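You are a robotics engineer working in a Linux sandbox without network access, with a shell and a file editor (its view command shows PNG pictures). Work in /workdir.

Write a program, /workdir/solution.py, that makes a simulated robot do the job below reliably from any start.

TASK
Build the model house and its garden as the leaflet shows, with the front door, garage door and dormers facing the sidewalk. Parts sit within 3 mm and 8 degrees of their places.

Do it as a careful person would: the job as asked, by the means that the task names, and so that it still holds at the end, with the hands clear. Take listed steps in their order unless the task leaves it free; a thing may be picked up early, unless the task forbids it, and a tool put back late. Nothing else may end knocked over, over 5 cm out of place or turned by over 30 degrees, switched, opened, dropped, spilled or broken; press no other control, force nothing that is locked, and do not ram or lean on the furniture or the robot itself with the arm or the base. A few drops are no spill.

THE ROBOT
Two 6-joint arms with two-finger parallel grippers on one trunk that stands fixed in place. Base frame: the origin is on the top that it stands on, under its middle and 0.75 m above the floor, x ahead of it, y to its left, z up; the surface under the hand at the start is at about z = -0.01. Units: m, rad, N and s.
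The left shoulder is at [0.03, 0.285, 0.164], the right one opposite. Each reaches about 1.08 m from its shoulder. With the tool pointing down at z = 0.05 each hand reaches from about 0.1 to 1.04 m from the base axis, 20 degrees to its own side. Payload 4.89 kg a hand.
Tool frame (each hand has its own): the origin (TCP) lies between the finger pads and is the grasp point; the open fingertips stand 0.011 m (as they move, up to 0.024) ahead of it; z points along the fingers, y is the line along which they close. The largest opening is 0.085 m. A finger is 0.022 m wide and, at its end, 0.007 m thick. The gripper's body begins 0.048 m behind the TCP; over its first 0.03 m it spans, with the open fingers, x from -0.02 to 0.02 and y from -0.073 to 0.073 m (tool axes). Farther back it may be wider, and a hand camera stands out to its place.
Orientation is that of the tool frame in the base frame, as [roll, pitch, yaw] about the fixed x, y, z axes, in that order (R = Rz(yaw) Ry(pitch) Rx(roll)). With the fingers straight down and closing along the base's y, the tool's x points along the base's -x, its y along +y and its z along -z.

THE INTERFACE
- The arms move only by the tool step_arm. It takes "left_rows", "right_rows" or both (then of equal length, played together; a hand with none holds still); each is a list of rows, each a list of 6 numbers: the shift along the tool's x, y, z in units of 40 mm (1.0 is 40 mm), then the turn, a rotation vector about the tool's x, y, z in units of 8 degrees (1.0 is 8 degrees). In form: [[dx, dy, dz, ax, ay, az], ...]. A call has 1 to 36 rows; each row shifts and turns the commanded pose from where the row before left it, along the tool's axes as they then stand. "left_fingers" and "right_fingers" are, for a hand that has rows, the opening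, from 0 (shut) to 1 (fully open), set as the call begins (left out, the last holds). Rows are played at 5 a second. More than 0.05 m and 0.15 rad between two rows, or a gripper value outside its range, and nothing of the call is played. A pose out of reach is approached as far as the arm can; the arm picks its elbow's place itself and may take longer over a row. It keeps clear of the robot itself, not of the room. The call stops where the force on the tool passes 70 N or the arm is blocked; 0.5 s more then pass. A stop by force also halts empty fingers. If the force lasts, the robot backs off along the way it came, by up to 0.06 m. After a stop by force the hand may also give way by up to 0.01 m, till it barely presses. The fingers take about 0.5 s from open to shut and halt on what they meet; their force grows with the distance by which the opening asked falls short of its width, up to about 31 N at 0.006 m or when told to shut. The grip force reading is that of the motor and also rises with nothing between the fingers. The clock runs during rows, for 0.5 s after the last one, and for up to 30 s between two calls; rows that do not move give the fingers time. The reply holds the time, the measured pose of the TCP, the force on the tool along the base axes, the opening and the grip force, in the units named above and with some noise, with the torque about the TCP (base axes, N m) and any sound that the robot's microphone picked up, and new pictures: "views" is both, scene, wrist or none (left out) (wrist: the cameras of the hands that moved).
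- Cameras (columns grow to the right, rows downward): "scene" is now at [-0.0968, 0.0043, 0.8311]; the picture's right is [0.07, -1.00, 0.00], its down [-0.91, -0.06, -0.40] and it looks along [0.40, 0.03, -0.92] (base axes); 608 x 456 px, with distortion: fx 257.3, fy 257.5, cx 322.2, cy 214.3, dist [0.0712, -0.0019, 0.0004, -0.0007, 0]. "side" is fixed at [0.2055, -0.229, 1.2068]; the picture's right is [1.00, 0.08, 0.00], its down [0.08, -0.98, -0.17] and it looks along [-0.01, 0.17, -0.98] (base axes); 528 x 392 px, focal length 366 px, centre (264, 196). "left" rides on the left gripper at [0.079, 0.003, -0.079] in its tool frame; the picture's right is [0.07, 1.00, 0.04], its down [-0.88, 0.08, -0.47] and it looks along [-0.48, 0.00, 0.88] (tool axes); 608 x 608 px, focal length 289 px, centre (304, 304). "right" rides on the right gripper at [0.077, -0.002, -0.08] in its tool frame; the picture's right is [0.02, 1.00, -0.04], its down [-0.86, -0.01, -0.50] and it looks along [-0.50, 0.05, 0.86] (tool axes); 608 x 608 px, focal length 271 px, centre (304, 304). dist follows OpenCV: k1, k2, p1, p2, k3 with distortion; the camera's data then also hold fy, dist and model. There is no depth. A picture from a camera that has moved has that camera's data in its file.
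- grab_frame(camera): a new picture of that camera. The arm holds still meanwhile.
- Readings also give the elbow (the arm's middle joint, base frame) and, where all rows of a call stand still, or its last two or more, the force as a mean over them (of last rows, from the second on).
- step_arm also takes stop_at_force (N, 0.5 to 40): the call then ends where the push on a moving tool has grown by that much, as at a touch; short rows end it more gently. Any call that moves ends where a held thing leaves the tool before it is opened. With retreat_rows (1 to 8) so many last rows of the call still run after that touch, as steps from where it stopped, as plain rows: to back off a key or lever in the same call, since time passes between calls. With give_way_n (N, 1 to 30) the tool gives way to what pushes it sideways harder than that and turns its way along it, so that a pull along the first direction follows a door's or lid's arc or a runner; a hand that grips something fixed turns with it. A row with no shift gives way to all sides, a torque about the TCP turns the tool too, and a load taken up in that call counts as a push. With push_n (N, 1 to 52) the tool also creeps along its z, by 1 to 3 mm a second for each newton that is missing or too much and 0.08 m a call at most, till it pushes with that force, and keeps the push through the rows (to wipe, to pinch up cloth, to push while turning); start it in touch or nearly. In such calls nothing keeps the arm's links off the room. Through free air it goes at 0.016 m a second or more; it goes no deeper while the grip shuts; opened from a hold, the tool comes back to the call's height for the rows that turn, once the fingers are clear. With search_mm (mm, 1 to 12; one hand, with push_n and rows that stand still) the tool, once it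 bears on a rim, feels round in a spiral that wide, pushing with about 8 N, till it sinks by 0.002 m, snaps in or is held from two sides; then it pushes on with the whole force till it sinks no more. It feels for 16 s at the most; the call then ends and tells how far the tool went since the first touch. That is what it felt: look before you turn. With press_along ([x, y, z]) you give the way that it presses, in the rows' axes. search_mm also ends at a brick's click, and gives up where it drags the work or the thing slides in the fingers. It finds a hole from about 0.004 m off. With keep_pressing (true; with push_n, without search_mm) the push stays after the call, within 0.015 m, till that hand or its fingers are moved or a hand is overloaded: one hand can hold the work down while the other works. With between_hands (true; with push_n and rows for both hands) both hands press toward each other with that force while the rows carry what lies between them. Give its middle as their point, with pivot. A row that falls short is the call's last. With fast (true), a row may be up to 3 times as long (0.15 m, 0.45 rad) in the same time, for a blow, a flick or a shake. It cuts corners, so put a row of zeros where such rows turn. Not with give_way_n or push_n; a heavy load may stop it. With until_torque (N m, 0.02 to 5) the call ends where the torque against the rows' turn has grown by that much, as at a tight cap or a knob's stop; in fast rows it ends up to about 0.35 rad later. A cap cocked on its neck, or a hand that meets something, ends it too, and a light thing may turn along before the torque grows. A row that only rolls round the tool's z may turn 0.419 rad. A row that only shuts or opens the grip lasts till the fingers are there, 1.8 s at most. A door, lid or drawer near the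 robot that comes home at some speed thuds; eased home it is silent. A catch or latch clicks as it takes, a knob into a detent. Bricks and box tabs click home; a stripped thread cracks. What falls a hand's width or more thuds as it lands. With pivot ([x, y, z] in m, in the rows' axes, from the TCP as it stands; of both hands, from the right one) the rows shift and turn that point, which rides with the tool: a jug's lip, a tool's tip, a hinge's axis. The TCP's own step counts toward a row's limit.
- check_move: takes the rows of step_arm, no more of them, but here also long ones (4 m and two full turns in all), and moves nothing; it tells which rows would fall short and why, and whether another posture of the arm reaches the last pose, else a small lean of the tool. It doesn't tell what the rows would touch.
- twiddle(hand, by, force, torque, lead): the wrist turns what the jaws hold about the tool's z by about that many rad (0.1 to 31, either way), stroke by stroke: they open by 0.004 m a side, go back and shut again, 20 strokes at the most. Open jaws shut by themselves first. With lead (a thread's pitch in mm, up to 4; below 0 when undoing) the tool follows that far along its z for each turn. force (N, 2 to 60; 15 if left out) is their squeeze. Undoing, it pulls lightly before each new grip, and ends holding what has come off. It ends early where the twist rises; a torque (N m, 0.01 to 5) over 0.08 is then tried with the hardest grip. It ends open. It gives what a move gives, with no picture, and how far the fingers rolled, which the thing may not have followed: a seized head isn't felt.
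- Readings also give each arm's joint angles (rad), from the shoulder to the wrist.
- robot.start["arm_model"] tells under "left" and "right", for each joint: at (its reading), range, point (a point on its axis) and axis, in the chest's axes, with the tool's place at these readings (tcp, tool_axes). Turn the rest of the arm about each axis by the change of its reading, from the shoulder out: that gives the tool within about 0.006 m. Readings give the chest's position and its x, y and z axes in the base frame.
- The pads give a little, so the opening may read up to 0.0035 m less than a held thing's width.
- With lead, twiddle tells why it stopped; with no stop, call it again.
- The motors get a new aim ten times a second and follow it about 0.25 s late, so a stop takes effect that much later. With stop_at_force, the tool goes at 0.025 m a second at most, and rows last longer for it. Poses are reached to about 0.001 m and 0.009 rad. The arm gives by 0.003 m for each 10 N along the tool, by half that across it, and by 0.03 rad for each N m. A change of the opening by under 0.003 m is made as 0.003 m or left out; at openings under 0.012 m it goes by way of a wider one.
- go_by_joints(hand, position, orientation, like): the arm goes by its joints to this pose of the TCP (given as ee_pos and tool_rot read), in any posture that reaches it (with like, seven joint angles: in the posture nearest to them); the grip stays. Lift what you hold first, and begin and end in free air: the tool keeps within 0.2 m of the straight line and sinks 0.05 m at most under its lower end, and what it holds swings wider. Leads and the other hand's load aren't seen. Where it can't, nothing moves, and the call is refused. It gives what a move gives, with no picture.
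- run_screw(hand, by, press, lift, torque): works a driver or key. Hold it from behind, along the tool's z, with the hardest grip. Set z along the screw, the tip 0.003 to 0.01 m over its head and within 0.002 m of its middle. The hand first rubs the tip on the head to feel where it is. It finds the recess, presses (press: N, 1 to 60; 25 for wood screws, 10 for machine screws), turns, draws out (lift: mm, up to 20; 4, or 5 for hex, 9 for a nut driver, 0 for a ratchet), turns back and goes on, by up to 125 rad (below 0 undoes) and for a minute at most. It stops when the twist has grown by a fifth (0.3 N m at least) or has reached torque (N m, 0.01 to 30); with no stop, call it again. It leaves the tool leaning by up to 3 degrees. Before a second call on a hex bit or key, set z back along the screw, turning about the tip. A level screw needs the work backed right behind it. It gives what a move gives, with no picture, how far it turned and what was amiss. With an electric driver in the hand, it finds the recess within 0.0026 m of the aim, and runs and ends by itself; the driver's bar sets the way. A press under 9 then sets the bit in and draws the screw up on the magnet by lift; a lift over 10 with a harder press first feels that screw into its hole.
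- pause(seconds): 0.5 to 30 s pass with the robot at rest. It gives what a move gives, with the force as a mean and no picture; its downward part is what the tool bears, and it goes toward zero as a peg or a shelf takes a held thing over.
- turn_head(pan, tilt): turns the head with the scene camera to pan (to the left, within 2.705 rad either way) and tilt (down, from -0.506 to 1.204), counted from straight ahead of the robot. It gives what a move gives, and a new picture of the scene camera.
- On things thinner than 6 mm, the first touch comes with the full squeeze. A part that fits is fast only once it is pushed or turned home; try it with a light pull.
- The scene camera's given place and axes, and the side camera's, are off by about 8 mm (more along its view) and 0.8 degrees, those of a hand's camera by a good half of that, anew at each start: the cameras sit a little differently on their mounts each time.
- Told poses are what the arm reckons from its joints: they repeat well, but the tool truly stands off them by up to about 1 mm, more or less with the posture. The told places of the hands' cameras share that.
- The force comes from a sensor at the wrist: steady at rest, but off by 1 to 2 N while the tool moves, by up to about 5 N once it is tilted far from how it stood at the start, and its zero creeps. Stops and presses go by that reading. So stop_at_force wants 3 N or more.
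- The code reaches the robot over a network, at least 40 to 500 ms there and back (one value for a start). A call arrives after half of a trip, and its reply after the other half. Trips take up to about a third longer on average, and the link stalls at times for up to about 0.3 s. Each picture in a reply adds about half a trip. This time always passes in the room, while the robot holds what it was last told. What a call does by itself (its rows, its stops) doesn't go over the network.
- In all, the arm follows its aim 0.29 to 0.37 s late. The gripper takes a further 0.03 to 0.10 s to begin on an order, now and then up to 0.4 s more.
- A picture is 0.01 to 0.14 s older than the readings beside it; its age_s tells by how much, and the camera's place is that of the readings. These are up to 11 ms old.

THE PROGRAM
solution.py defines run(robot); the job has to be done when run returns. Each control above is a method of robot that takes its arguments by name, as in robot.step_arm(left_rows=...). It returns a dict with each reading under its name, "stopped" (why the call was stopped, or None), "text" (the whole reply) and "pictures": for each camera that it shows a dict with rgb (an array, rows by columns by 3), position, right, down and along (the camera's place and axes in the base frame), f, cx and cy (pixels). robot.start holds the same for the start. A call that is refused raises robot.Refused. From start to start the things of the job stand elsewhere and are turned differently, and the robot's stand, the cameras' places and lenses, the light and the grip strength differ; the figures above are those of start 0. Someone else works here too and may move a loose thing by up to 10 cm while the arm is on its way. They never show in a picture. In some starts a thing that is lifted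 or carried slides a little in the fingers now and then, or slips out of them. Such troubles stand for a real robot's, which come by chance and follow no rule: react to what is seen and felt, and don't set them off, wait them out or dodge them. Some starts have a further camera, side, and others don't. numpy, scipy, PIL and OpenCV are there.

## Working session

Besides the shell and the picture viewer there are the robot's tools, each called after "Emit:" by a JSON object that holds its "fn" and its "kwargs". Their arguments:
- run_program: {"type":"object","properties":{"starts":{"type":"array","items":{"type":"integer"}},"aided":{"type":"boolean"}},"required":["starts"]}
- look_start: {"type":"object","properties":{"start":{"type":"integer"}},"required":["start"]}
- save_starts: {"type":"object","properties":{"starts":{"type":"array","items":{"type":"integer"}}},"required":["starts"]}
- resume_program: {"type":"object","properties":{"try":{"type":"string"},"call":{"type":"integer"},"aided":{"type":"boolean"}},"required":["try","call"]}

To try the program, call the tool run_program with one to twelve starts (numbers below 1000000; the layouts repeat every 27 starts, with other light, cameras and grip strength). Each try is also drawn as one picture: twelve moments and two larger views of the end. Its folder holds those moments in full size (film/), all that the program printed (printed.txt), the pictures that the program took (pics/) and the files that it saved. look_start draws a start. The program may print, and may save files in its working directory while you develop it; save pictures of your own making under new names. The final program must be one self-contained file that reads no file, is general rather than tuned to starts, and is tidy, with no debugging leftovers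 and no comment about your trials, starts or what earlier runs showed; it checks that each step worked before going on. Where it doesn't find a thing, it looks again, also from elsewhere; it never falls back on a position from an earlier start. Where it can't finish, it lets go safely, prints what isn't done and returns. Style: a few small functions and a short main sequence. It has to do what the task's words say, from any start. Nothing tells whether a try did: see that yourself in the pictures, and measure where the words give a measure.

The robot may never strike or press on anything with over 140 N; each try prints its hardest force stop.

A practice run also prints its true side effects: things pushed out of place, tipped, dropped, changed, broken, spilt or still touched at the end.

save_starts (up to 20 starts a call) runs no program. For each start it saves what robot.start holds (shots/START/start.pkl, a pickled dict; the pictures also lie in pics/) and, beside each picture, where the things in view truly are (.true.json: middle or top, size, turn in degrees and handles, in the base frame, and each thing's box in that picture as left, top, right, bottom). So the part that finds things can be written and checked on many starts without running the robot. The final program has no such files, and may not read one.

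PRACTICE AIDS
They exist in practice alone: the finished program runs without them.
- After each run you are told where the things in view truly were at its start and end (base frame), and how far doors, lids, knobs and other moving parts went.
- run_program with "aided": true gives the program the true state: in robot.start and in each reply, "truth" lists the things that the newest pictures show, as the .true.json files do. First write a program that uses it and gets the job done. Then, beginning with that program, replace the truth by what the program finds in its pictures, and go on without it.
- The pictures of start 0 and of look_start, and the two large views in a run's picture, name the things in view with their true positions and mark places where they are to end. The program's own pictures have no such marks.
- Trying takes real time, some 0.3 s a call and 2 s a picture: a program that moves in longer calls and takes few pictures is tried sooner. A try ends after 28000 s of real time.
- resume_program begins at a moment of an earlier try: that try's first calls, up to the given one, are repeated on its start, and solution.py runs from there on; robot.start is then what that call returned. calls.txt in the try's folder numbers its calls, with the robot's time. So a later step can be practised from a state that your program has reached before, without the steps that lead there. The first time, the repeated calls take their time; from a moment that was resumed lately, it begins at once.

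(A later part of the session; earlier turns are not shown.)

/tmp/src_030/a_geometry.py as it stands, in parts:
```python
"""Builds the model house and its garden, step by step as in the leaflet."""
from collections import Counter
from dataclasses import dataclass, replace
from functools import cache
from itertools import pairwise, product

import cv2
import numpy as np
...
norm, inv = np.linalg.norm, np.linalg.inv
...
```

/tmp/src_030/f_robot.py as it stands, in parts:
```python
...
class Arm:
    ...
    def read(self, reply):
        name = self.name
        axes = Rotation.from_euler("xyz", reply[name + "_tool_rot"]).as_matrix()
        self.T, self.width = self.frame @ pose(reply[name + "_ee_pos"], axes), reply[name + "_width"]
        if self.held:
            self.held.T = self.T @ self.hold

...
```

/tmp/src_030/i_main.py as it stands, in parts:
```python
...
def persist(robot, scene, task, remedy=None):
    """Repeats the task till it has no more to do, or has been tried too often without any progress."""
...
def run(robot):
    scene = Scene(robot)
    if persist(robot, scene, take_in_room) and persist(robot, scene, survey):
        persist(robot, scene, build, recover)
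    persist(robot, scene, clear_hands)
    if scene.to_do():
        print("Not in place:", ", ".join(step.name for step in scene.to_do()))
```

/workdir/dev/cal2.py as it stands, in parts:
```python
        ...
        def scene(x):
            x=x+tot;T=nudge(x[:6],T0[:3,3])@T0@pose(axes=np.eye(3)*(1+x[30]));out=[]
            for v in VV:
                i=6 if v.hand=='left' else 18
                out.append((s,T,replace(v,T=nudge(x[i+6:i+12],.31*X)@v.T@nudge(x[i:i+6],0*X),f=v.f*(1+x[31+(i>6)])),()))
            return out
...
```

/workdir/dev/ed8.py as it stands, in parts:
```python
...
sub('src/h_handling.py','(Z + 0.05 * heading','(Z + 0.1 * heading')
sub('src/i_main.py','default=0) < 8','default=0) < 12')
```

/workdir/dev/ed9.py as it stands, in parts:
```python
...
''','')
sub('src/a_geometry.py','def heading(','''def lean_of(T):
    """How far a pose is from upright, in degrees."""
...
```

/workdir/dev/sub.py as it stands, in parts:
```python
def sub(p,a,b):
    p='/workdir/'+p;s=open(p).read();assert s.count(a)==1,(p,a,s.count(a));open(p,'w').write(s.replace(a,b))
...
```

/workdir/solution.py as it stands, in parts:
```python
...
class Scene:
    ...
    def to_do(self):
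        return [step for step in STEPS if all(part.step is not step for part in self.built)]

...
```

View /workdir/view/a.png

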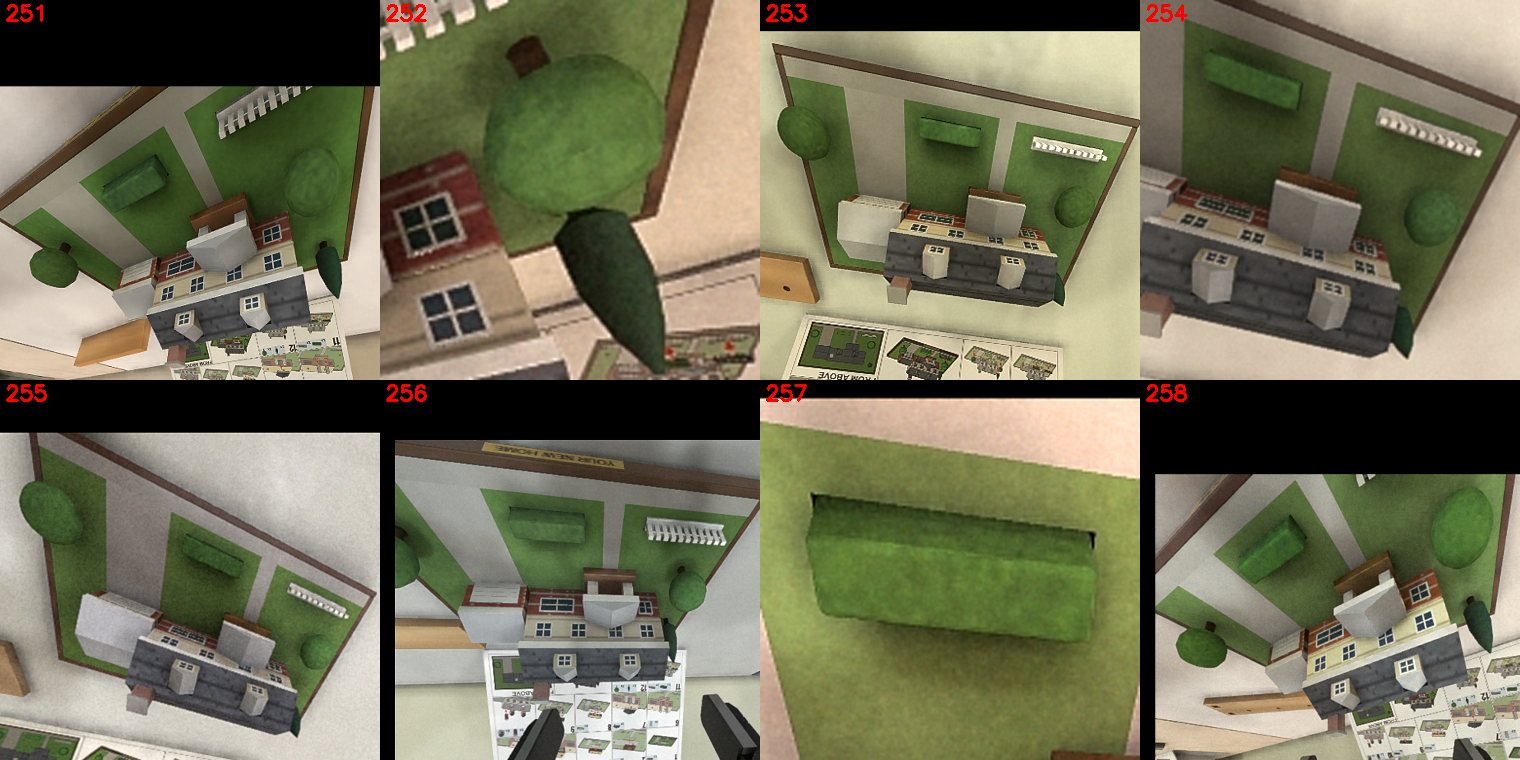

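Emit:
{"fn": "run_program", "kwargs": {"starts": [259,260,261,262,263,264,265,266]}}

```text
start 259: the program ran to its end; ended at 1328 s after 465 calls; force stops 0; side effects: none; picture: runs/031_start259/film.png
truly, at the start (base frame, m): brick ground floor middle [0.277, 0.205, 0.017], turned 174.0 degrees; upper floor middle [0.458, 0.226, 0.013], turned -88.0 degrees; main roof middle [0.257, 0.332, 0.012], turned 9.0 degrees; dormer middle [0.291, -0.278, 0.009], turned -99.0 degrees; chimney middle [0.103, -0.305, 0.012], turned -146.0 degrees; brick garage middle [0.335, 0.47, 0.014], turned -169.0 degrees; garage roof middle [0.565, 0.213, 0.006], turned 14.0 degrees; porch deck middle [0.391, -0.557, -0.001], turned 140.0 degrees; porch roof middle [0.525, -0.441, 0.003], turned -98.0 degrees; porch column middle [0.271, -0.316, 0.014], turned -3.0 degrees; porch column middle [0.349, -0.279, 0.014], turned 137.0 degrees; round model tree middle [0.189, -0.315, 0.027], turned -55.0 degrees; round model tree middle [0.324, -0.393, 0.027], turned -50.0 degrees; model cypress middle [0.372, -0.326, 0.039], turned 100.0 degrees; model hedge middle [0.143, 0.064, 0.003], turned -155.0 degrees; picket fence middle [0.648, -0.435, 0.005], turned 91.0 degrees
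truly, at the end (base frame, m): brick ground floor middle [0.375, -0.031, 0.036], turned -95.0 degrees; upper floor middle [0.375, -0.031, 0.075], turned -95.0 degrees; main roof middle [0.374, -0.03, 0.109], turned -95.0 degrees; dormer middle [0.362, 0.007, 0.111], turned -95.0 degrees; dormer middle [0.355, -0.066, 0.111], turned -95.0 degrees; chimney middle [0.375, -0.098, 0.129], turned 174.0 degrees; brick garage middle [0.36, -0.145, 0.033], turned -95.0 degrees; garage roof middle [0.36, -0.145, 0.062], turned 85.0 degrees; porch deck middle [0.329, -0.01, 0.014], turned -95.0 degrees; porch roof middle [0.33, -0.01, 0.06], turned 85.0 degrees; porch column middle [0.328, -0.031, 0.033], turned 84.0 degrees; porch column middle [0.331, 0.01, 0.033], turned 175.0 degrees; round model tree middle [0.317, 0.076, 0.033], turned 1.0 degrees; round model tree middle [0.27, -0.193, 0.033], turned -2.0 degrees; model cypress middle [0.415, 0.082, 0.045], turned -145.0 degrees; model hedge middle [0.263, -0.061, 0.018], turned 85.0 degrees

start 260: the program ran to its end; ended at 1469 s after 526 calls; force stops 0; side effects: none; picture: runs/031_start260/film.png
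truly, at the start (base frame, m): brick ground floor middle [0.248, 0.421, 0.022], turned -170.0 degrees; upper floor middle [0.369, 0.344, 0.018], turned -112.0 degrees; main roof middle [0.486, 0.337, 0.017], turned -102.0 degrees; dormer middle [0.339, -0.188, 0.015], turned -5.0 degrees; dormer middle [0.215, -0.168, 0.015], turned -124.0 degrees; chimney middle [0.468, -0.403, 0.017], turned 95.0 degrees; brick garage middle [0.444, 0.509, 0.019], turned -62.0 degrees; garage roof middle [0.672, 0.323, 0.012], turned -36.0 degrees; porch deck middle [0.191, 0.112, 0.005], turned -164.0 degrees; porch roof middle [0.139, -0.254, 0.009], turned -134.0 degrees; porch column middle [0.221, -0.438, 0.019], turned -26.0 degrees; porch column middle [0.274, -0.23, 0.019], turned 74.0 degrees; round model tree middle [0.191, -0.275, 0.031], turned 83.0 degrees; round model tree middle [0.309, -0.261, 0.031], turned -61.0 degrees; model cypress middle [0.156, -0.057, 0.043], turned 116.0 degrees; model hedge middle [0.46, -0.104, 0.009], turned 26.0 degrees
truly, at the end (base frame, m): brick ground floor middle [0.38, 0.069, 0.041], turned -101.0 degrees; upper floor middle [0.38, 0.069, 0.078], turned -101.0 degrees; main roof middle [0.38, 0.068, 0.11], turned -101.0 degrees; dormer middle [0.372, 0.106, 0.112], turned -101.0 degrees; dormer middle [0.358, 0.037, 0.112], turned 79.0 degrees; chimney middle [0.373, 0.004, 0.129], turned 169.0 degrees; brick garage middle [0.354, -0.039, 0.038], turned -101.0 degrees; garage roof middle [0.354, -0.039, 0.066], turned -101.0 degrees; porch deck middle [0.339, 0.093, 0.019], turned -101.0 degrees; porch roof middle [0.339, 0.093, 0.064], turned -100.0 degrees; porch column middle [0.335, 0.074, 0.038], turned 170.0 degrees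; porch column middle [0.342, 0.113, 0.038], turned 79.0 degrees; round model tree middle [0.265, -0.076, 0.038], turned 96.0 degrees; round model tree middle [0.334, 0.176, 0.038], turned 29.0 degrees; model cypress middle [0.429, 0.173, 0.049], turned 82.0 degrees; model hedge middle [0.27, 0.051, 0.023], turned 79.0 degrees
Setback: a part slipped out of the fingers
Setback: a part is no longer where it was

start 261: the program ran to its end; ended at 1676 s after 601 calls; force stops 0; side effects: none; picture: runs/031_start261/film.png
truly, at the start (base frame, m): brick ground floor middle [0.486, 0.372, 0.015], turned 55.0 degrees; upper floor middle [0.0, 0.161, 0.012], turned -177.0 degrees; main roof middle [0.455, 0.081, 0.011], turned -93.0 degrees; dormer middle [0.474, -0.301, 0.009], turned 14.0 degrees; dormer middle [0.243, -0.254, 0.009], turned 113.0 degrees; chimney middle [0.357, -0.229, 0.011], turned 176.0 degrees; brick garage middle [0.518, -0.256, 0.013], turned -80.0 degrees; garage roof middle [0.488, 0.505, 0.006], turned 78.0 degrees; porch deck middle [0.574, -0.382, 0.0], turned 15.0 degrees; porch roof middle [0.337, -0.324, 0.003], turned 99.0 degrees; porch column middle [0.271, 0.314, 0.013], turned 139.0 degrees; porch column middle [0.356, -0.153, 0.013], turned -71.0 degrees; round model tree middle [0.516, -0.354, 0.024], turned -66.0 degrees; round model tree middle [0.176, -0.232, 0.024], turned -140.0 degrees; model cypress middle [0.071, -0.139, 0.034], turned 175.0 degrees; model hedge middle [0.192, -0.332, 0.004], turned -19.0 degrees
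truly, at the end (base frame, m): brick ground floor middle [0.327, 0.061, 0.032], turned -91.0 degrees; upper floor middle [0.327, 0.061, 0.067], turned 89.0 degrees; main roof middle [0.328, 0.061, 0.096], turned -91.0 degrees; dormer middle [0.313, 0.03, 0.098], turned -92.0 degrees; dormer middle [0.315, 0.094, 0.098], turned -92.0 degrees; chimney middle [0.332, 0.003, 0.113], turned 179.0 degrees; brick garage middle [0.319, -0.04, 0.03], turned -91.0 degrees; garage roof middle [0.319, -0.04, 0.055], turned 89.0 degrees; porch deck middle [0.286, 0.076, 0.013], turned 88.0 degrees; porch roof middle [0.286, 0.076, 0.053], turned -92.0 degrees; porch column middle [0.287, 0.094, 0.03], turned 88.0 degrees; porch column middle [0.286, 0.058, 0.03], turned -92.0 degrees; round model tree middle [0.244, -0.086, 0.03], turned -20.0 degrees; round model tree middle [0.27, 0.151, 0.03], turned -107.0 degrees; model cypress middle [0.356, 0.161, 0.04], turned 125.0 degrees; model hedge middle [0.231, 0.029, 0.016], turned -92.0 degrees
Setback: the fence doesn't go in

start 262: the program ran to its end; ended at 1365 s after 548 calls; force stops 0; side effects: none; picture: runs/031_start262/film.png
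truly, at the start (base frame, m): brick ground floor middle [0.465, 0.245, 0.013], turned -72.0 degrees; upper floor middle [0.309, 0.222, 0.01], turned -128.0 degrees; main roof middle [0.131, 0.218, 0.009], turned -90.0 degrees; dormer middle [0.352, -0.363, 0.007], turned -88.0 degrees; dormer middle [0.142, -0.33, 0.007], turned 98.0 degrees; chimney middle [0.355, -0.224, 0.009], turned 90.0 degrees; brick garage middle [0.37, 0.419, 0.011], turned -76.0 degrees; garage roof middle [0.529, 0.367, 0.004], turned -9.0 degrees; porch deck middle [0.204, -0.37, -0.002], turned -82.0 degrees; porch roof middle [0.457, -0.111, 0.001], turned -83.0 degrees; porch column middle [0.267, -0.314, 0.011], turned 140.0 degrees; porch column middle [0.266, -0.234, 0.011], turned 0.0 degrees; round model tree middle [0.46, -0.228, 0.022], turned -9.0 degrees; round model tree middle [0.33, -0.295, 0.022], turned 174.0 degrees; model cypress middle [0.511, -0.584, 0.032], turned -175.0 degrees; model hedge middle [0.552, -0.326, 0.002], turned 96.0 degrees
truly, at the end (base frame, m): brick ground floor middle [0.352, -0.02, 0.03], turned -93.0 degrees; upper floor middle [0.352, -0.021, 0.064], turned 87.0 degrees; main roof middle [0.352, -0.021, 0.093], turned -93.0 degrees; dormer middle [0.34, 0.012, 0.095], turned 87.0 degrees; dormer middle [0.337, -0.052, 0.095], turned -93.0 degrees; chimney middle [0.354, -0.08, 0.111], turned 87.0 degrees; brick garage middle [0.342, -0.12, 0.027], turned -93.0 degrees; garage roof middle [0.342, -0.12, 0.053], turned -93.0 degrees; porch deck middle [0.312, -0.003, 0.011], turned 87.0 degrees; porch roof middle [0.312, -0.003, 0.051], turned -94.0 degrees; porch column middle [0.311, -0.021, 0.027], turned 177.0 degrees; porch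 column middle [0.313, 0.015, 0.027], turned -3.0 degrees; round model tree middle [0.298, 0.071, 0.027], turned -9.0 degrees; round model tree middle [0.266, -0.164, 0.027], turned -154.0 degrees; model cypress middle [0.383, 0.079, 0.038], turned 100.0 degrees; model hedge middle [0.256, -0.049, 0.014], turned 87.0 degrees
Setback: a part is no longer where it was

start 263: the program ran to its end; ended at 1319 s after 482 calls; force stops 0; side effects: none; picture: runs/031_start263/film.png
truly, at the start (base frame, m): brick ground floor middle [0.356, 0.265, 0.018], turned -103.0 degrees; upper floor middle [0.439, 0.264, 0.014], turned -109.0 degrees; main roof middle [0.244, 0.362, 0.013], turned -85.0 degrees; dormer middle [0.195, -0.24, 0.011], turned -94.0 degrees; dormer middle [0.288, -0.207, 0.011], turned -161.0 degrees; chimney middle [0.233, -0.216, 0.013], turned 166.0 degrees; brick garage middle [0.346, 0.487, 0.015], turned 166.0 degrees; garage roof middle [0.586, 0.324, 0.008], turned -65.0 degrees; porch deck middle [0.346, -0.294, 0.001], turned -84.0 degrees; porch roof middle [0.184, -0.364, 0.005], turned 6.0 degrees; porch column middle [0.344, -0.441, 0.015], turned -44.0 degrees; porch column middle [0.485, -0.138, 0.015], turned 10.0 degrees; round model tree middle [0.398, -0.491, 0.027], turned -94.0 degrees; round model tree middle [0.537, -0.324, 0.027], turned -50.0 degrees; model cypress middle [0.59, -0.289, 0.039], turned -7.0 degrees; model hedge middle [0.23, -0.282, 0.005], turned -143.0 degrees
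truly, at the end (base frame, m): brick ground floor middle [0.356, 0.017, 0.037], turned -92.0 degrees; upper floor middle [0.356, 0.017, 0.074], turned 87.0 degrees; main roof middle [0.355, 0.017, 0.106], turned -93.0 degrees; dormer middle [0.339, -0.017, 0.108], turned -93.0 degrees; dormer middle [0.342, 0.054, 0.108], turned -93.0 degrees; chimney middle [0.359, -0.047, 0.126], turned 177.0 degrees; brick garage middle [0.346, -0.093, 0.034], turned -92.0 degrees; garage roof middle [0.346, -0.093, 0.062], turned -92.0 degrees; porch deck middle [0.311, 0.035, 0.016], turned 88.0 degrees; porch roof middle [0.312, 0.036, 0.06], turned 88.0 degrees; porch column middle [0.311, 0.015, 0.034], turned -2.0 degrees; porch column middle [0.312, 0.055, 0.034], turned -2.0 degrees; round model tree middle [0.263, -0.144, 0.034], turned -37.0 degrees; round model tree middle [0.294, 0.116, 0.034], turned -32.0 degrees; model cypress middle [0.388, 0.127, 0.045], turned -98.0 degrees; model hedge middle [0.249, -0.017, 0.019], turned -92.0 degrees
Setback: a part is no longer where it was

start 264: the program ran to its end; ended at 1200 s after 470 calls; force stops 0; side effects: none; picture: runs/031_start264/film.png
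truly, at the start (base frame, m): brick ground floor middle [0.421, 0.348, 0.019], turned 108.0 degrees; upper floor middle [0.27, 0.362, 0.015], turned -19.0 degrees; main roof middle [0.099, 0.101, 0.014], turned -67.0 degrees; dormer middle [0.242, -0.163, 0.012], turned -53.0 degrees; dormer middle [0.211, -0.238, 0.012], turned -134.0 degrees; chimney middle [0.169, -0.071, 0.015], turned -145.0 degrees; brick garage middle [0.525, 0.466, 0.016], turned 150.0 degrees; garage roof middle [0.272, 0.451, 0.009], turned 17.0 degrees; porch deck middle [0.303, -0.31, 0.003], turned -69.0 degrees; porch roof middle [0.138, -0.14, 0.007], turned 47.0 degrees; porch column middle [0.34, -0.213, 0.016], turned 144.0 degrees; porch column middle [0.384, -0.136, 0.016], turned -135.0 degrees; round model tree middle [0.356, -0.279, 0.027], turned -57.0 degrees; round model tree middle [0.439, 0.143, 0.027], turned -154.0 degrees; model cypress middle [0.623, -0.331, 0.037], turned 46.0 degrees; model hedge middle [0.416, -0.207, 0.007], turned -131.0 degrees
truly, at the end (base frame, m): brick ground floor middle [0.345, 0.089, 0.035], turned -81.0 degrees; upper floor middle [0.345, 0.089, 0.069], turned 99.0 degrees; main roof middle [0.345, 0.088, 0.098], turned -82.0 degrees; dormer middle [0.326, 0.118, 0.1], turned 98.0 degrees; dormer middle [0.336, 0.055, 0.1], turned -81.0 degrees; chimney middle [0.359, 0.033, 0.115], turned -172.0 degrees; brick garage middle [0.356, -0.01, 0.033], turned -81.0 degrees; garage roof middle [0.356, -0.01, 0.058], turned -81.0 degrees; porch deck middle [0.303, 0.096, 0.016], turned -81.0 degrees; porch roof middle [0.303, 0.096, 0.056], turned 100.0 degrees; porch column middle [0.305, 0.079, 0.033], turned 99.0 degrees; porch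 column middle [0.3, 0.113, 0.033], turned -171.0 degrees; round model tree middle [0.292, -0.069, 0.033], turned -15.0 degrees; round model tree middle [0.274, 0.165, 0.033], turned -155.0 degrees; model cypress middle [0.354, 0.191, 0.043], turned -36.0 degrees; model hedge middle [0.258, 0.04, 0.019], turned -81.0 degrees

start 265: the program ran to its end; ended at 1420 s after 485 calls; force stops 0; side effects: none; picture: runs/031_start265/film.png
truly, at the start (base frame, m): brick ground floor middle [0.395, 0.17, 0.015], turned 167.0 degrees; upper floor middle [0.257, 0.21, 0.011], turned -102.0 degrees; main roof middle [0.11, 0.286, 0.01], turned -126.0 degrees; dormer middle [0.332, -0.266, 0.009], turned -121.0 degrees; dormer middle [0.373, -0.253, 0.009], turned -75.0 degrees; chimney middle [0.343, -0.39, 0.011], turned -42.0 degrees; brick garage middle [0.243, 0.36, 0.012], turned -56.0 degrees; garage roof middle [0.458, 0.37, 0.006], turned -80.0 degrees; porch deck middle [0.178, -0.429, 0.0], turned -169.0 degrees; porch roof middle [0.091, -0.198, 0.003], turned 53.0 degrees; porch column middle [0.183, -0.182, 0.012], turned -146.0 degrees; porch column middle [0.375, -0.295, 0.012], turned 0.0 degrees; round model tree middle [0.559, -0.402, 0.024], turned -19.0 degrees; round model tree middle [0.283, -0.56, 0.024], turned 87.0 degrees; model cypress middle [0.301, -0.348, 0.034], turned 123.0 degrees; model hedge middle [0.594, -0.317, 0.003], turned -30.0 degrees
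truly, at the end (base frame, m): brick ground floor middle [0.33, -0.025, 0.032], turned -83.0 degrees; upper floor middle [0.33, -0.025, 0.066], turned -82.0 degrees; main roof middle [0.329, -0.024, 0.095], turned -82.0 degrees; dormer middle [0.32, -0.057, 0.096], turned 98.0 degrees; dormer middle [0.312, 0.005, 0.096], turned -82.0 degrees; chimney middle [0.342, -0.081, 0.112], turned 8.0 degrees; brick garage middle [0.337, -0.124, 0.029], turned -82.0 degrees; garage roof middle [0.337, -0.124, 0.054], turned -82.0 degrees; porch deck middle [0.288, -0.016, 0.013], turned 97.0 degrees; porch roof middle [0.288, -0.016, 0.053], turned 98.0 degrees; porch column middle [0.286, 0.002, 0.029], turned -83.0 degrees; porch column middle [0.29, -0.033, 0.029], turned 7.0 degrees; round model tree middle [0.26, 0.054, 0.029], turned 12.0 degrees; round model tree middle [0.271, -0.181, 0.029], turned 172.0 degrees; model cypress middle [0.342, 0.078, 0.039], turned 22.0 degrees; model hedge middle [0.24, -0.071, 0.016], turned 98.0 degrees
Setback: a part slipped out of the fingers

start 266: the program ran to its end; ended at 1318 s after 463 calls; force stops 0; side effects: none; picture: runs/031_start266/film.png
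truly, at the start (base frame, m): brick ground floor middle [0.143, 0.16, 0.017], turned 49.0 degrees; upper floor middle [0.322, 0.315, 0.013], turned -64.0 degrees; main roof middle [0.589, 0.309, 0.012], turned -29.0 degrees; dormer middle [0.55, -0.256, 0.01], turned 20.0 degrees; dormer middle [0.231, -0.247, 0.01], turned 147.0 degrees; chimney middle [0.335, -0.291, 0.012], turned 138.0 degrees; brick garage middle [0.549, 0.513, 0.014], turned 131.0 degrees; garage roof middle [0.371, 0.5, 0.007], turned 165.0 degrees; porch deck middle [0.144, -0.317, 0.0], turned -39.0 degrees; porch roof middle [0.554, -0.316, 0.004], turned -13.0 degrees; porch column middle [0.303, -0.202, 0.014], turned 27.0 degrees; porch column middle [0.334, -0.241, 0.014], turned -119.0 degrees; round model tree middle [0.242, -0.19, 0.027], turned 99.0 degrees; round model tree middle [0.276, -0.435, 0.027], turned 79.0 degrees; model cypress middle [0.369, -0.414, 0.038], turned -82.0 degrees; model hedge middle [0.171, -0.157, 0.004], turned -160.0 degrees
truly, at the end (base frame, m): brick ground floor middle [0.387, 0.051, 0.036], turned -96.0 degrees; upper floor middle [0.387, 0.051, 0.074], turned -96.0 degrees; main roof middle [0.386, 0.051, 0.106], turned -96.0 degrees; dormer middle [0.368, 0.017, 0.108], turned -96.0 degrees; dormer middle [0.375, 0.088, 0.108], turned -96.0 degrees; chimney middle [0.386, -0.015, 0.126], turned 174.0 degrees; brick garage middle [0.371, -0.06, 0.033], turned -95.0 degrees; garage roof middle [0.371, -0.06, 0.061], turned 84.0 degrees; porch deck middle [0.343, 0.071, 0.015], turned 84.0 degrees; porch roof middle [0.343, 0.071, 0.059], turned 84.0 degrees; porch column middle [0.345, 0.091, 0.033], turned -6.0 degrees; porch column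 middle [0.341, 0.051, 0.033], turned -96.0 degrees; round model tree middle [0.331, 0.154, 0.033], turned 84.0 degrees; round model tree middle [0.284, -0.106, 0.033], turned 94.0 degrees; model cypress middle [0.427, 0.16, 0.044], turned 44.0 degrees; model hedge middle [0.278, 0.022, 0.018], turned 84.0 degrees
```

```bash
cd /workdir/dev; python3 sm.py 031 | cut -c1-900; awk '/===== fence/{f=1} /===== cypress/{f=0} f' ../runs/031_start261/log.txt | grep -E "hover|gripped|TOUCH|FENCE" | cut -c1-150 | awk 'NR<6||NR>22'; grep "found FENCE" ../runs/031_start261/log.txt
```

```text
031_start259 |groo s(6,3d) |mroo s(3,-0d) |rrtre
031_start260 |uflo <#255 !a part slipped out of the fingers> <found UPPER_FLOOR 0.83 up-0.95> |uflo <#267 SHIFT UPPER_FLOOR 90 0 0 right 7.54446055718> <#297 STRUCK UPPER_FLOOR> <found UPPER_FLOOR 0.86 up0.> |mroo s(2,0d) |rdor hov0.08 <#380 !a part is no longer where it was> aga:DORME0.07 <#395 STRUCK DORMER> <found DORMER 0.78 up1.> |rrtre
031_start261 <closer GARAGE 0.91> |chi 15.3 -0.1 |ldor 25.4 25.4 25.6 26.3 2.9 |rdor 25.2 24.4 4.2 |fen 4.4 3.6 4.8 5.1 4.0 5.1 4.1 4.1 5.1 5.1 5.2 4.1 4.3 5.2 4.0 5.1 5.2 5.1 5.2 4.4 5.1 <#487 !the fence doesn't go in> <#518 STRUCK FENCE> <found FENCE 0.75 up1.> |rrtre
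031_start262 |pdec 2.4 2.1 s(-1,5d) 2.5 2.9 3.1 1.9 s(-0,5d) 2.9 3.1 1.9 2.8 3.0 2.9 2.9 -1.1 |gar hov0.11 <#184 !a part is no longer where it was> aga:GARAG0.05 <#192 STRUCK GARAGE> <found GARAGE 0.78 up1.> |lcol 7.2 -0.2 |rcol 7.4 8.4 7.7 -0.7 |ldor 8.5 7.4 5.2 |rdor <#385 SHIFT DORMER 0 0 0.006 left 1.75302684045342> <#412 STRUCK DORMER> <found DORMER 0.67 up1.> |rdor 24.5 2.5 |hed 2.4 2.9 3.9 -0.1 |lrtre rel:ROUND0.40 |rrtre
031_start263 <closer FENCE 0.66> |gar 4.5 4.4 -0.5 |uflo hov0.14 <#253 !a part is no longer where it was> aga:UPPER0.13 <#261 STRUCK UPPER_FLOOR> <found UPPER_FLOOR 0.70 up1.> |rdor 8.1 8.0 3.9 |hed 2.4 2.8 -1.0 |fen 3.3 3.7 -1.0 |cyp 10.3 0.8 |lrtre rel:ROUND0.36 |rrtre
031_start264 |gar s(3,-1d) |ldor 25.0 24.6 24.0 25.6 23.4 25.4 24.8 23.8 2.3 |fen 1.6 |cyp s(2,4d) 12.1 0.1 |rrtre
031_start265 <closer FENCE 0.65> |pdec <#108 SHIFT DECK 0 0 0 left 1.7147742904663497> <#115 !a part slipped out of the fingers> <found DECK 0.83 up1.> |ldor 2.2 |cyp 7.6 9.7 11.5 -0.5 |rrtre
031_start266 |pdec s(0,4d) 3.0 3.2 s(-1,-4d) 3.6 s(1,9d) 2.1 2.9 -0.8 |rrtre
[150] hover 0.8247887783049415 [-0.7122  0.0355  0.    ]
[150] gripped 0.7127541053688975 [-1.0796  0.1314  0.2434] 3.0 3.2
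[151] TOUCH fence 0 left 10.69 drop [0.] off [ 0.0005  0.9253 10.1057] seat [-0.0331 -0.8242  0.2266] x [ 0.9638 -0.0006 -0.2666] aside [0. 0. 0.] rig
[151] TOUCH fence 1 left 4.44 drop [0.] off [0.0326 0.148  4.1982] seat [ 0.168  -0.8767  0.0906] x [ 0.9662 -0.0002 -0.2579] aside [0. 0. 0.] right
[152] TOUCH fence 2 left 3.63 drop [0.] off [-0.4785 -0.2809  3.4291] seat [ 0.0886 -0.5798  0.2099] x [ 0.962  -0.0065 -0.273 ] aside [-0.2931 -0.341
[156] TOUCH fence 20 left 4.4 drop [0.] off [-1.3659 -0.2625  4.1587] seat [ 0.1306 -0.6599  0.1677] x [ 0.9632  0.0032 -0.2689] aside [-1.9554 -0.154
[156] TOUCH fence 21 left 5.1 drop [0.] off [ 1.1161 -0.8043  4.817 ] seat [-0.0986 -0.571   0.3897] x [ 0.9659 -0.0072 -0.2588] aside [ 1.5866 -1.238
[162] again FENCE False 0.7535263362350709 [-0.3834  0.1179  0.0008] [ 0.     -0.     -0.2548]
[162] STRUCK FENCE
[194] found FENCE 0.7453309827467773 inf [544.7162 350.9352   4.6756] [0. 0. 1.]
[194] again FENCE False 0.7417418559917379 [0.0415 0.0136 0.    ] [ 0.      0.     -0.0457]
[197] hover 0.8456044945983834 [-1.0627  0.1411  0.    ]
[197] gripped 0.6898727303962171 [-0.0617 -0.1366 -0.0124] 3.0 3.2
[198] TOUCH fence 0 left 9.88 drop [0.] off [0.5993 0.4608 9.3356] seat [ 0.0632 -0.4623 -0.1626] x [-1.     -0.0042 -0.0022] aside [0. 0. 0.] left
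[198] TOUCH fence 1 left 0.07 drop [0.] off [-0.2863  0.1295  0.0628] seat [ 0.4368 -0.4487 -0.0685] x [-1.     -0.0025  0.0024] aside [0. 0. 0.] left
[198] released FENCE True 0.8045689709612335 [-0.1962  0.1303 -0.0308] [0.0107 0.0003 0.0815]
[58] found FENCE 0.755387186267639 inf [85.3701 21.3658  4.6756] [0. 0. 1.]
[194] found FENCE 0.7453309827467773 inf [544.7162 350.9352   4.6756] [0. 0. 1.]
```

```bash
cd /workdir/dev; python3 - <<'EOF'
import glob,re,numpy as np,collections
np.set_printoptions(precision=2,suppress=True,linewidth=200)
D=collections.defaultdict(list)
for f in sorted(glob.glob('../runs/02[59]_*/log.txt')+glob.glob('../runs/03*/log.txt')):
    for blk in open(f).read().split('===== ')[1:]:
        T=[l for l in blk.split('\n') if 'TOUCH' in l]
        if len(T)<2 or 'SETBACK' in blk: continue
        v=lambda k,l=T[-1]:np.array(re.search(' '+k+r' \[(.*?)\]',l).group(1).split(),float)
        D[blk.split('\n')[0]].append(np.r_[len(T)-2,v('off')[:2],v('seat')[:2],v('x')[:2]])
for k,a in D.items():
    a=np.array(a);m=a[:,0]>0;x=a[:,5:7]/np.linalg.norm(a[:,5:7],axis=1)[:,None]
    al=(a[:,1:3]*x).sum(1)
    print('%-17s'%k,len(a),'miss%2d'%m.sum(),'max%3d'%a[:,0].max(),'off',a[:,1:3].mean(0),a[:,1:3].std(0),'missed off',a[m,1:3].mean(0) if m.any() else '','seat',a[:,3:5].mean(0),a[:,3:5].std(0),'toolx %.2f %.2f'%(al.mean(),al[m].mean() if m.any() else 0))
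print(np.array(D['fence'])[np.array(D['fence'])[:,0]>0]);print(np.array(D['porch deck'])[np.array(D['porch deck'])[:,0]>0])
EOF
```

```text
porch deck        33 miss 3 max 13 off [-0.04  0.2 ] [0.25 0.45] missed off [0.01 1.1 ] seat [-0.01 -0.01] [0.23 0.3 ] toolx -0.28 -1.35
ground floor      33 miss 3 max  1 off [-0.04  0.06] [0.21 0.18] missed off [-0.22  0.03] seat [-0.14 -0.04] [0.26 0.15] toolx 0.06 0.22
garage            34 miss 3 max  2 off [0.12 0.12] [0.23 0.18] missed off [ 0.13 -0.  ] seat [-0.04 -0.01] [0.25 0.2 ] toolx -0.14 -0.13
garage roof       34 miss 1 max  1 off [0.   0.08] [0.2  0.33] missed off [-0.17 -0.63] seat [ 0.14 -0.25] [0.23 0.44] toolx -0.07 0.63
left column       33 miss 8 max  2 off [-0.02  0.36] [0.25 0.44] missed off [-0.    0.14] seat [-0.11 -0.43] [0.29 0.24] toolx -0.36 -0.14
right column      33 miss 6 max  3 off [-0.05  0.54] [0.28 0.54] missed off [0.02 0.45] seat [ 0.02 -0.54] [0.2  0.28] toolx -0.54 -0.45
porch roof        33 miss 1 max  3 off [-0.18  0.2 ] [0.35 0.33] missed off [-0.53  0.79] seat [ 0.03 -0.12] [0.3  0.28] toolx -0.09 0.53
upper floor       33 miss 3 max  2 off [ 0.01 -0.04] [0.25 0.27] missed off [-0.02 -0.38] seat [-0.09 -0.05] [0.25 0.19] toolx 0.02 0.10
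main roof         32 miss 4 max  7 off [0.07 0.09] [0.33 0.28] missed off [ 0.13 -0.24] seat [ 0.03 -0.06] [0.26 0.24] toolx -0.02 -0.42
chimney           32 miss 4 max  1 off [-0.07 -0.16] [0.24 0.27] missed off [-0.26 -0.3 ] seat [ 0.02 -0.31] [0.4  0.44] toolx 0.11 0.30
left dormer       32 miss13 max  8 off [-0.03  0.07] [0.25 0.48] missed off [-0.06  0.13] seat [ 0.04 -0.11] [0.48 0.56] toolx -0.13 -0.32
right dormer      31 miss 9 max  3 off [0.03 0.07] [0.27 0.37] missed off [0.17 0.09] seat [ 0.01 -0.23] [0.43 0.43] toolx -0.02 -0.01
hedge             31 miss11 max  8 off [-0.07  0.02] [0.41 0.54] missed off [-0.05 -0.04] seat [0. 0.] [0.31 0.25] toolx -0.06 -0.22
fence             31 miss 4 max  6 off [0.01 0.02] [0.36 0.14] missed off [0.11 0.02] seat [-0.04  0.01] [0.33 0.23] toolx -0.12 0.01
cypress           31 miss 3 max  3 off [-0.15  0.27] [0.25 0.25] missed off [-0.31  0.16] seat [ 0.07 -0.05] [0.32 0.29] toolx -0.01 0.30
left round tree   31 miss 0 max  0 off [-0.15  0.19] [0.22 0.19] missed off  seat [-0.04 -0.08] [0.18 0.26] toolx -0.20 0.00
right round tree  30 miss 1 max  1 off [0.07 0.24] [0.23 0.21] missed off [-0.13 -0.1 ] seat [ 0.01 -0.06] [0.2  0.26] toolx -0.23 0.02
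[[ 5.    0.48  0.24 -0.23  0.35 -1.    0.01]
 [ 5.    0.24 -0.05  0.3   0.    1.   -0.  ]
 [ 6.   -1.09 -0.14 -0.11  0.2  -1.    0.01]
 [ 2.    0.81  0.02 -0.34 -0.1  -1.    0.  ]]
[[ 1.   -0.59 -0.19  0.34  0.08  1.    0.  ]
 [13.    0.18  1.73  0.12 -0.33 -0.   -0.89]
 [ 5.    0.43  1.75 -0.05 -0.03  0.01 -0.75]]
```

```bash
cd /workdir/dev; python3 - <<'EOF'
from sub import *
sub('src/i_main.py','''    if persist(robot, scene, take_in_room) and persist(robot, scene, survey):
        persist(robot, scene, build, recover)
    persist(robot, scene, clear_hands)
    if scene.to_do():
        print("Not in place:", ", ".join(step.name for step in scene.to_do()))
''','''    ready = persist(robot, scene, take_in_room) and persist(robot, scene, survey)
    if not (ready and persist(robot, scene, build, recover)):
        print("Not done:", ", ".join(step.name for step in scene.to_do()) or "the final inspection")
    if not persist(robot, scene, clear_hands):
        print("Not done: parking the arms")
''')
sub('src/a_geometry.py','''"""Builds the model house and its garden, step by step as in the leaflet."""
''','''"""Builds the model house and its garden, step by step as in the leaflet.

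The hand cameras find the base plate and the parts by matching the kit's shapes to their pictures.
Each part is measured again in the fingers, lowered gently into its seat and looked at there.
After a setback the robot frees its hands, looks at what has changed, and goes on from that.
"""
''')
EOF
python3 tidy.py; cd ..; python3 -c "import solution"; grep -n -E "print|open\(|pickle|#" solution.py | cut -c1-150; md5sum solution.py; cp solution.py /tmp/final_032.py; rm -rf /tmp/src_032; cp -r src /tmp/src_032
```

```text
unused ['_', '__init__', 'run']
undefined []
1716 lines
24:# ------------------------------------------------------------------ geometry
89:# -------------------------------------------------- shapes, in the kit's own mm
211:# ------------------------------------------------------------------- the kit
212:# A part's x runs to the right and its y away from the sidewalk; z = 0 is its underside.
213:# Colours are shares of the table's colour.
285:# Things to keep clear of, in true mm: the robot's post and stands, the room around the table, the leaflet.
334:# -------------------------------------------------------- measuring in pictures
551:# ------------------------------------------------------- finding things in views
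734:# ----------------------------------------------------------------- the robot
735:# Its links and hands are pictured as balls: x, y, z and radius.
931:# ------------------------------------------------- getting about above the table
1098:# ------------------------------------------------------------- looking around
1289:# -------------------------------------------------------------- choosing a grip
1393:# --------------------------------------------------------------- handling parts
1611:# ------------------------------------------------------------------- the job
1705:            print("Setback:", setback)
1714:        print("Not done:", ", ".join(step.name for step in scene.to_do()) or "the final inspection")
1716:        print("Not done: parking the arms")
24063215659353ccc33a28d84789f9e0  solution.py
```

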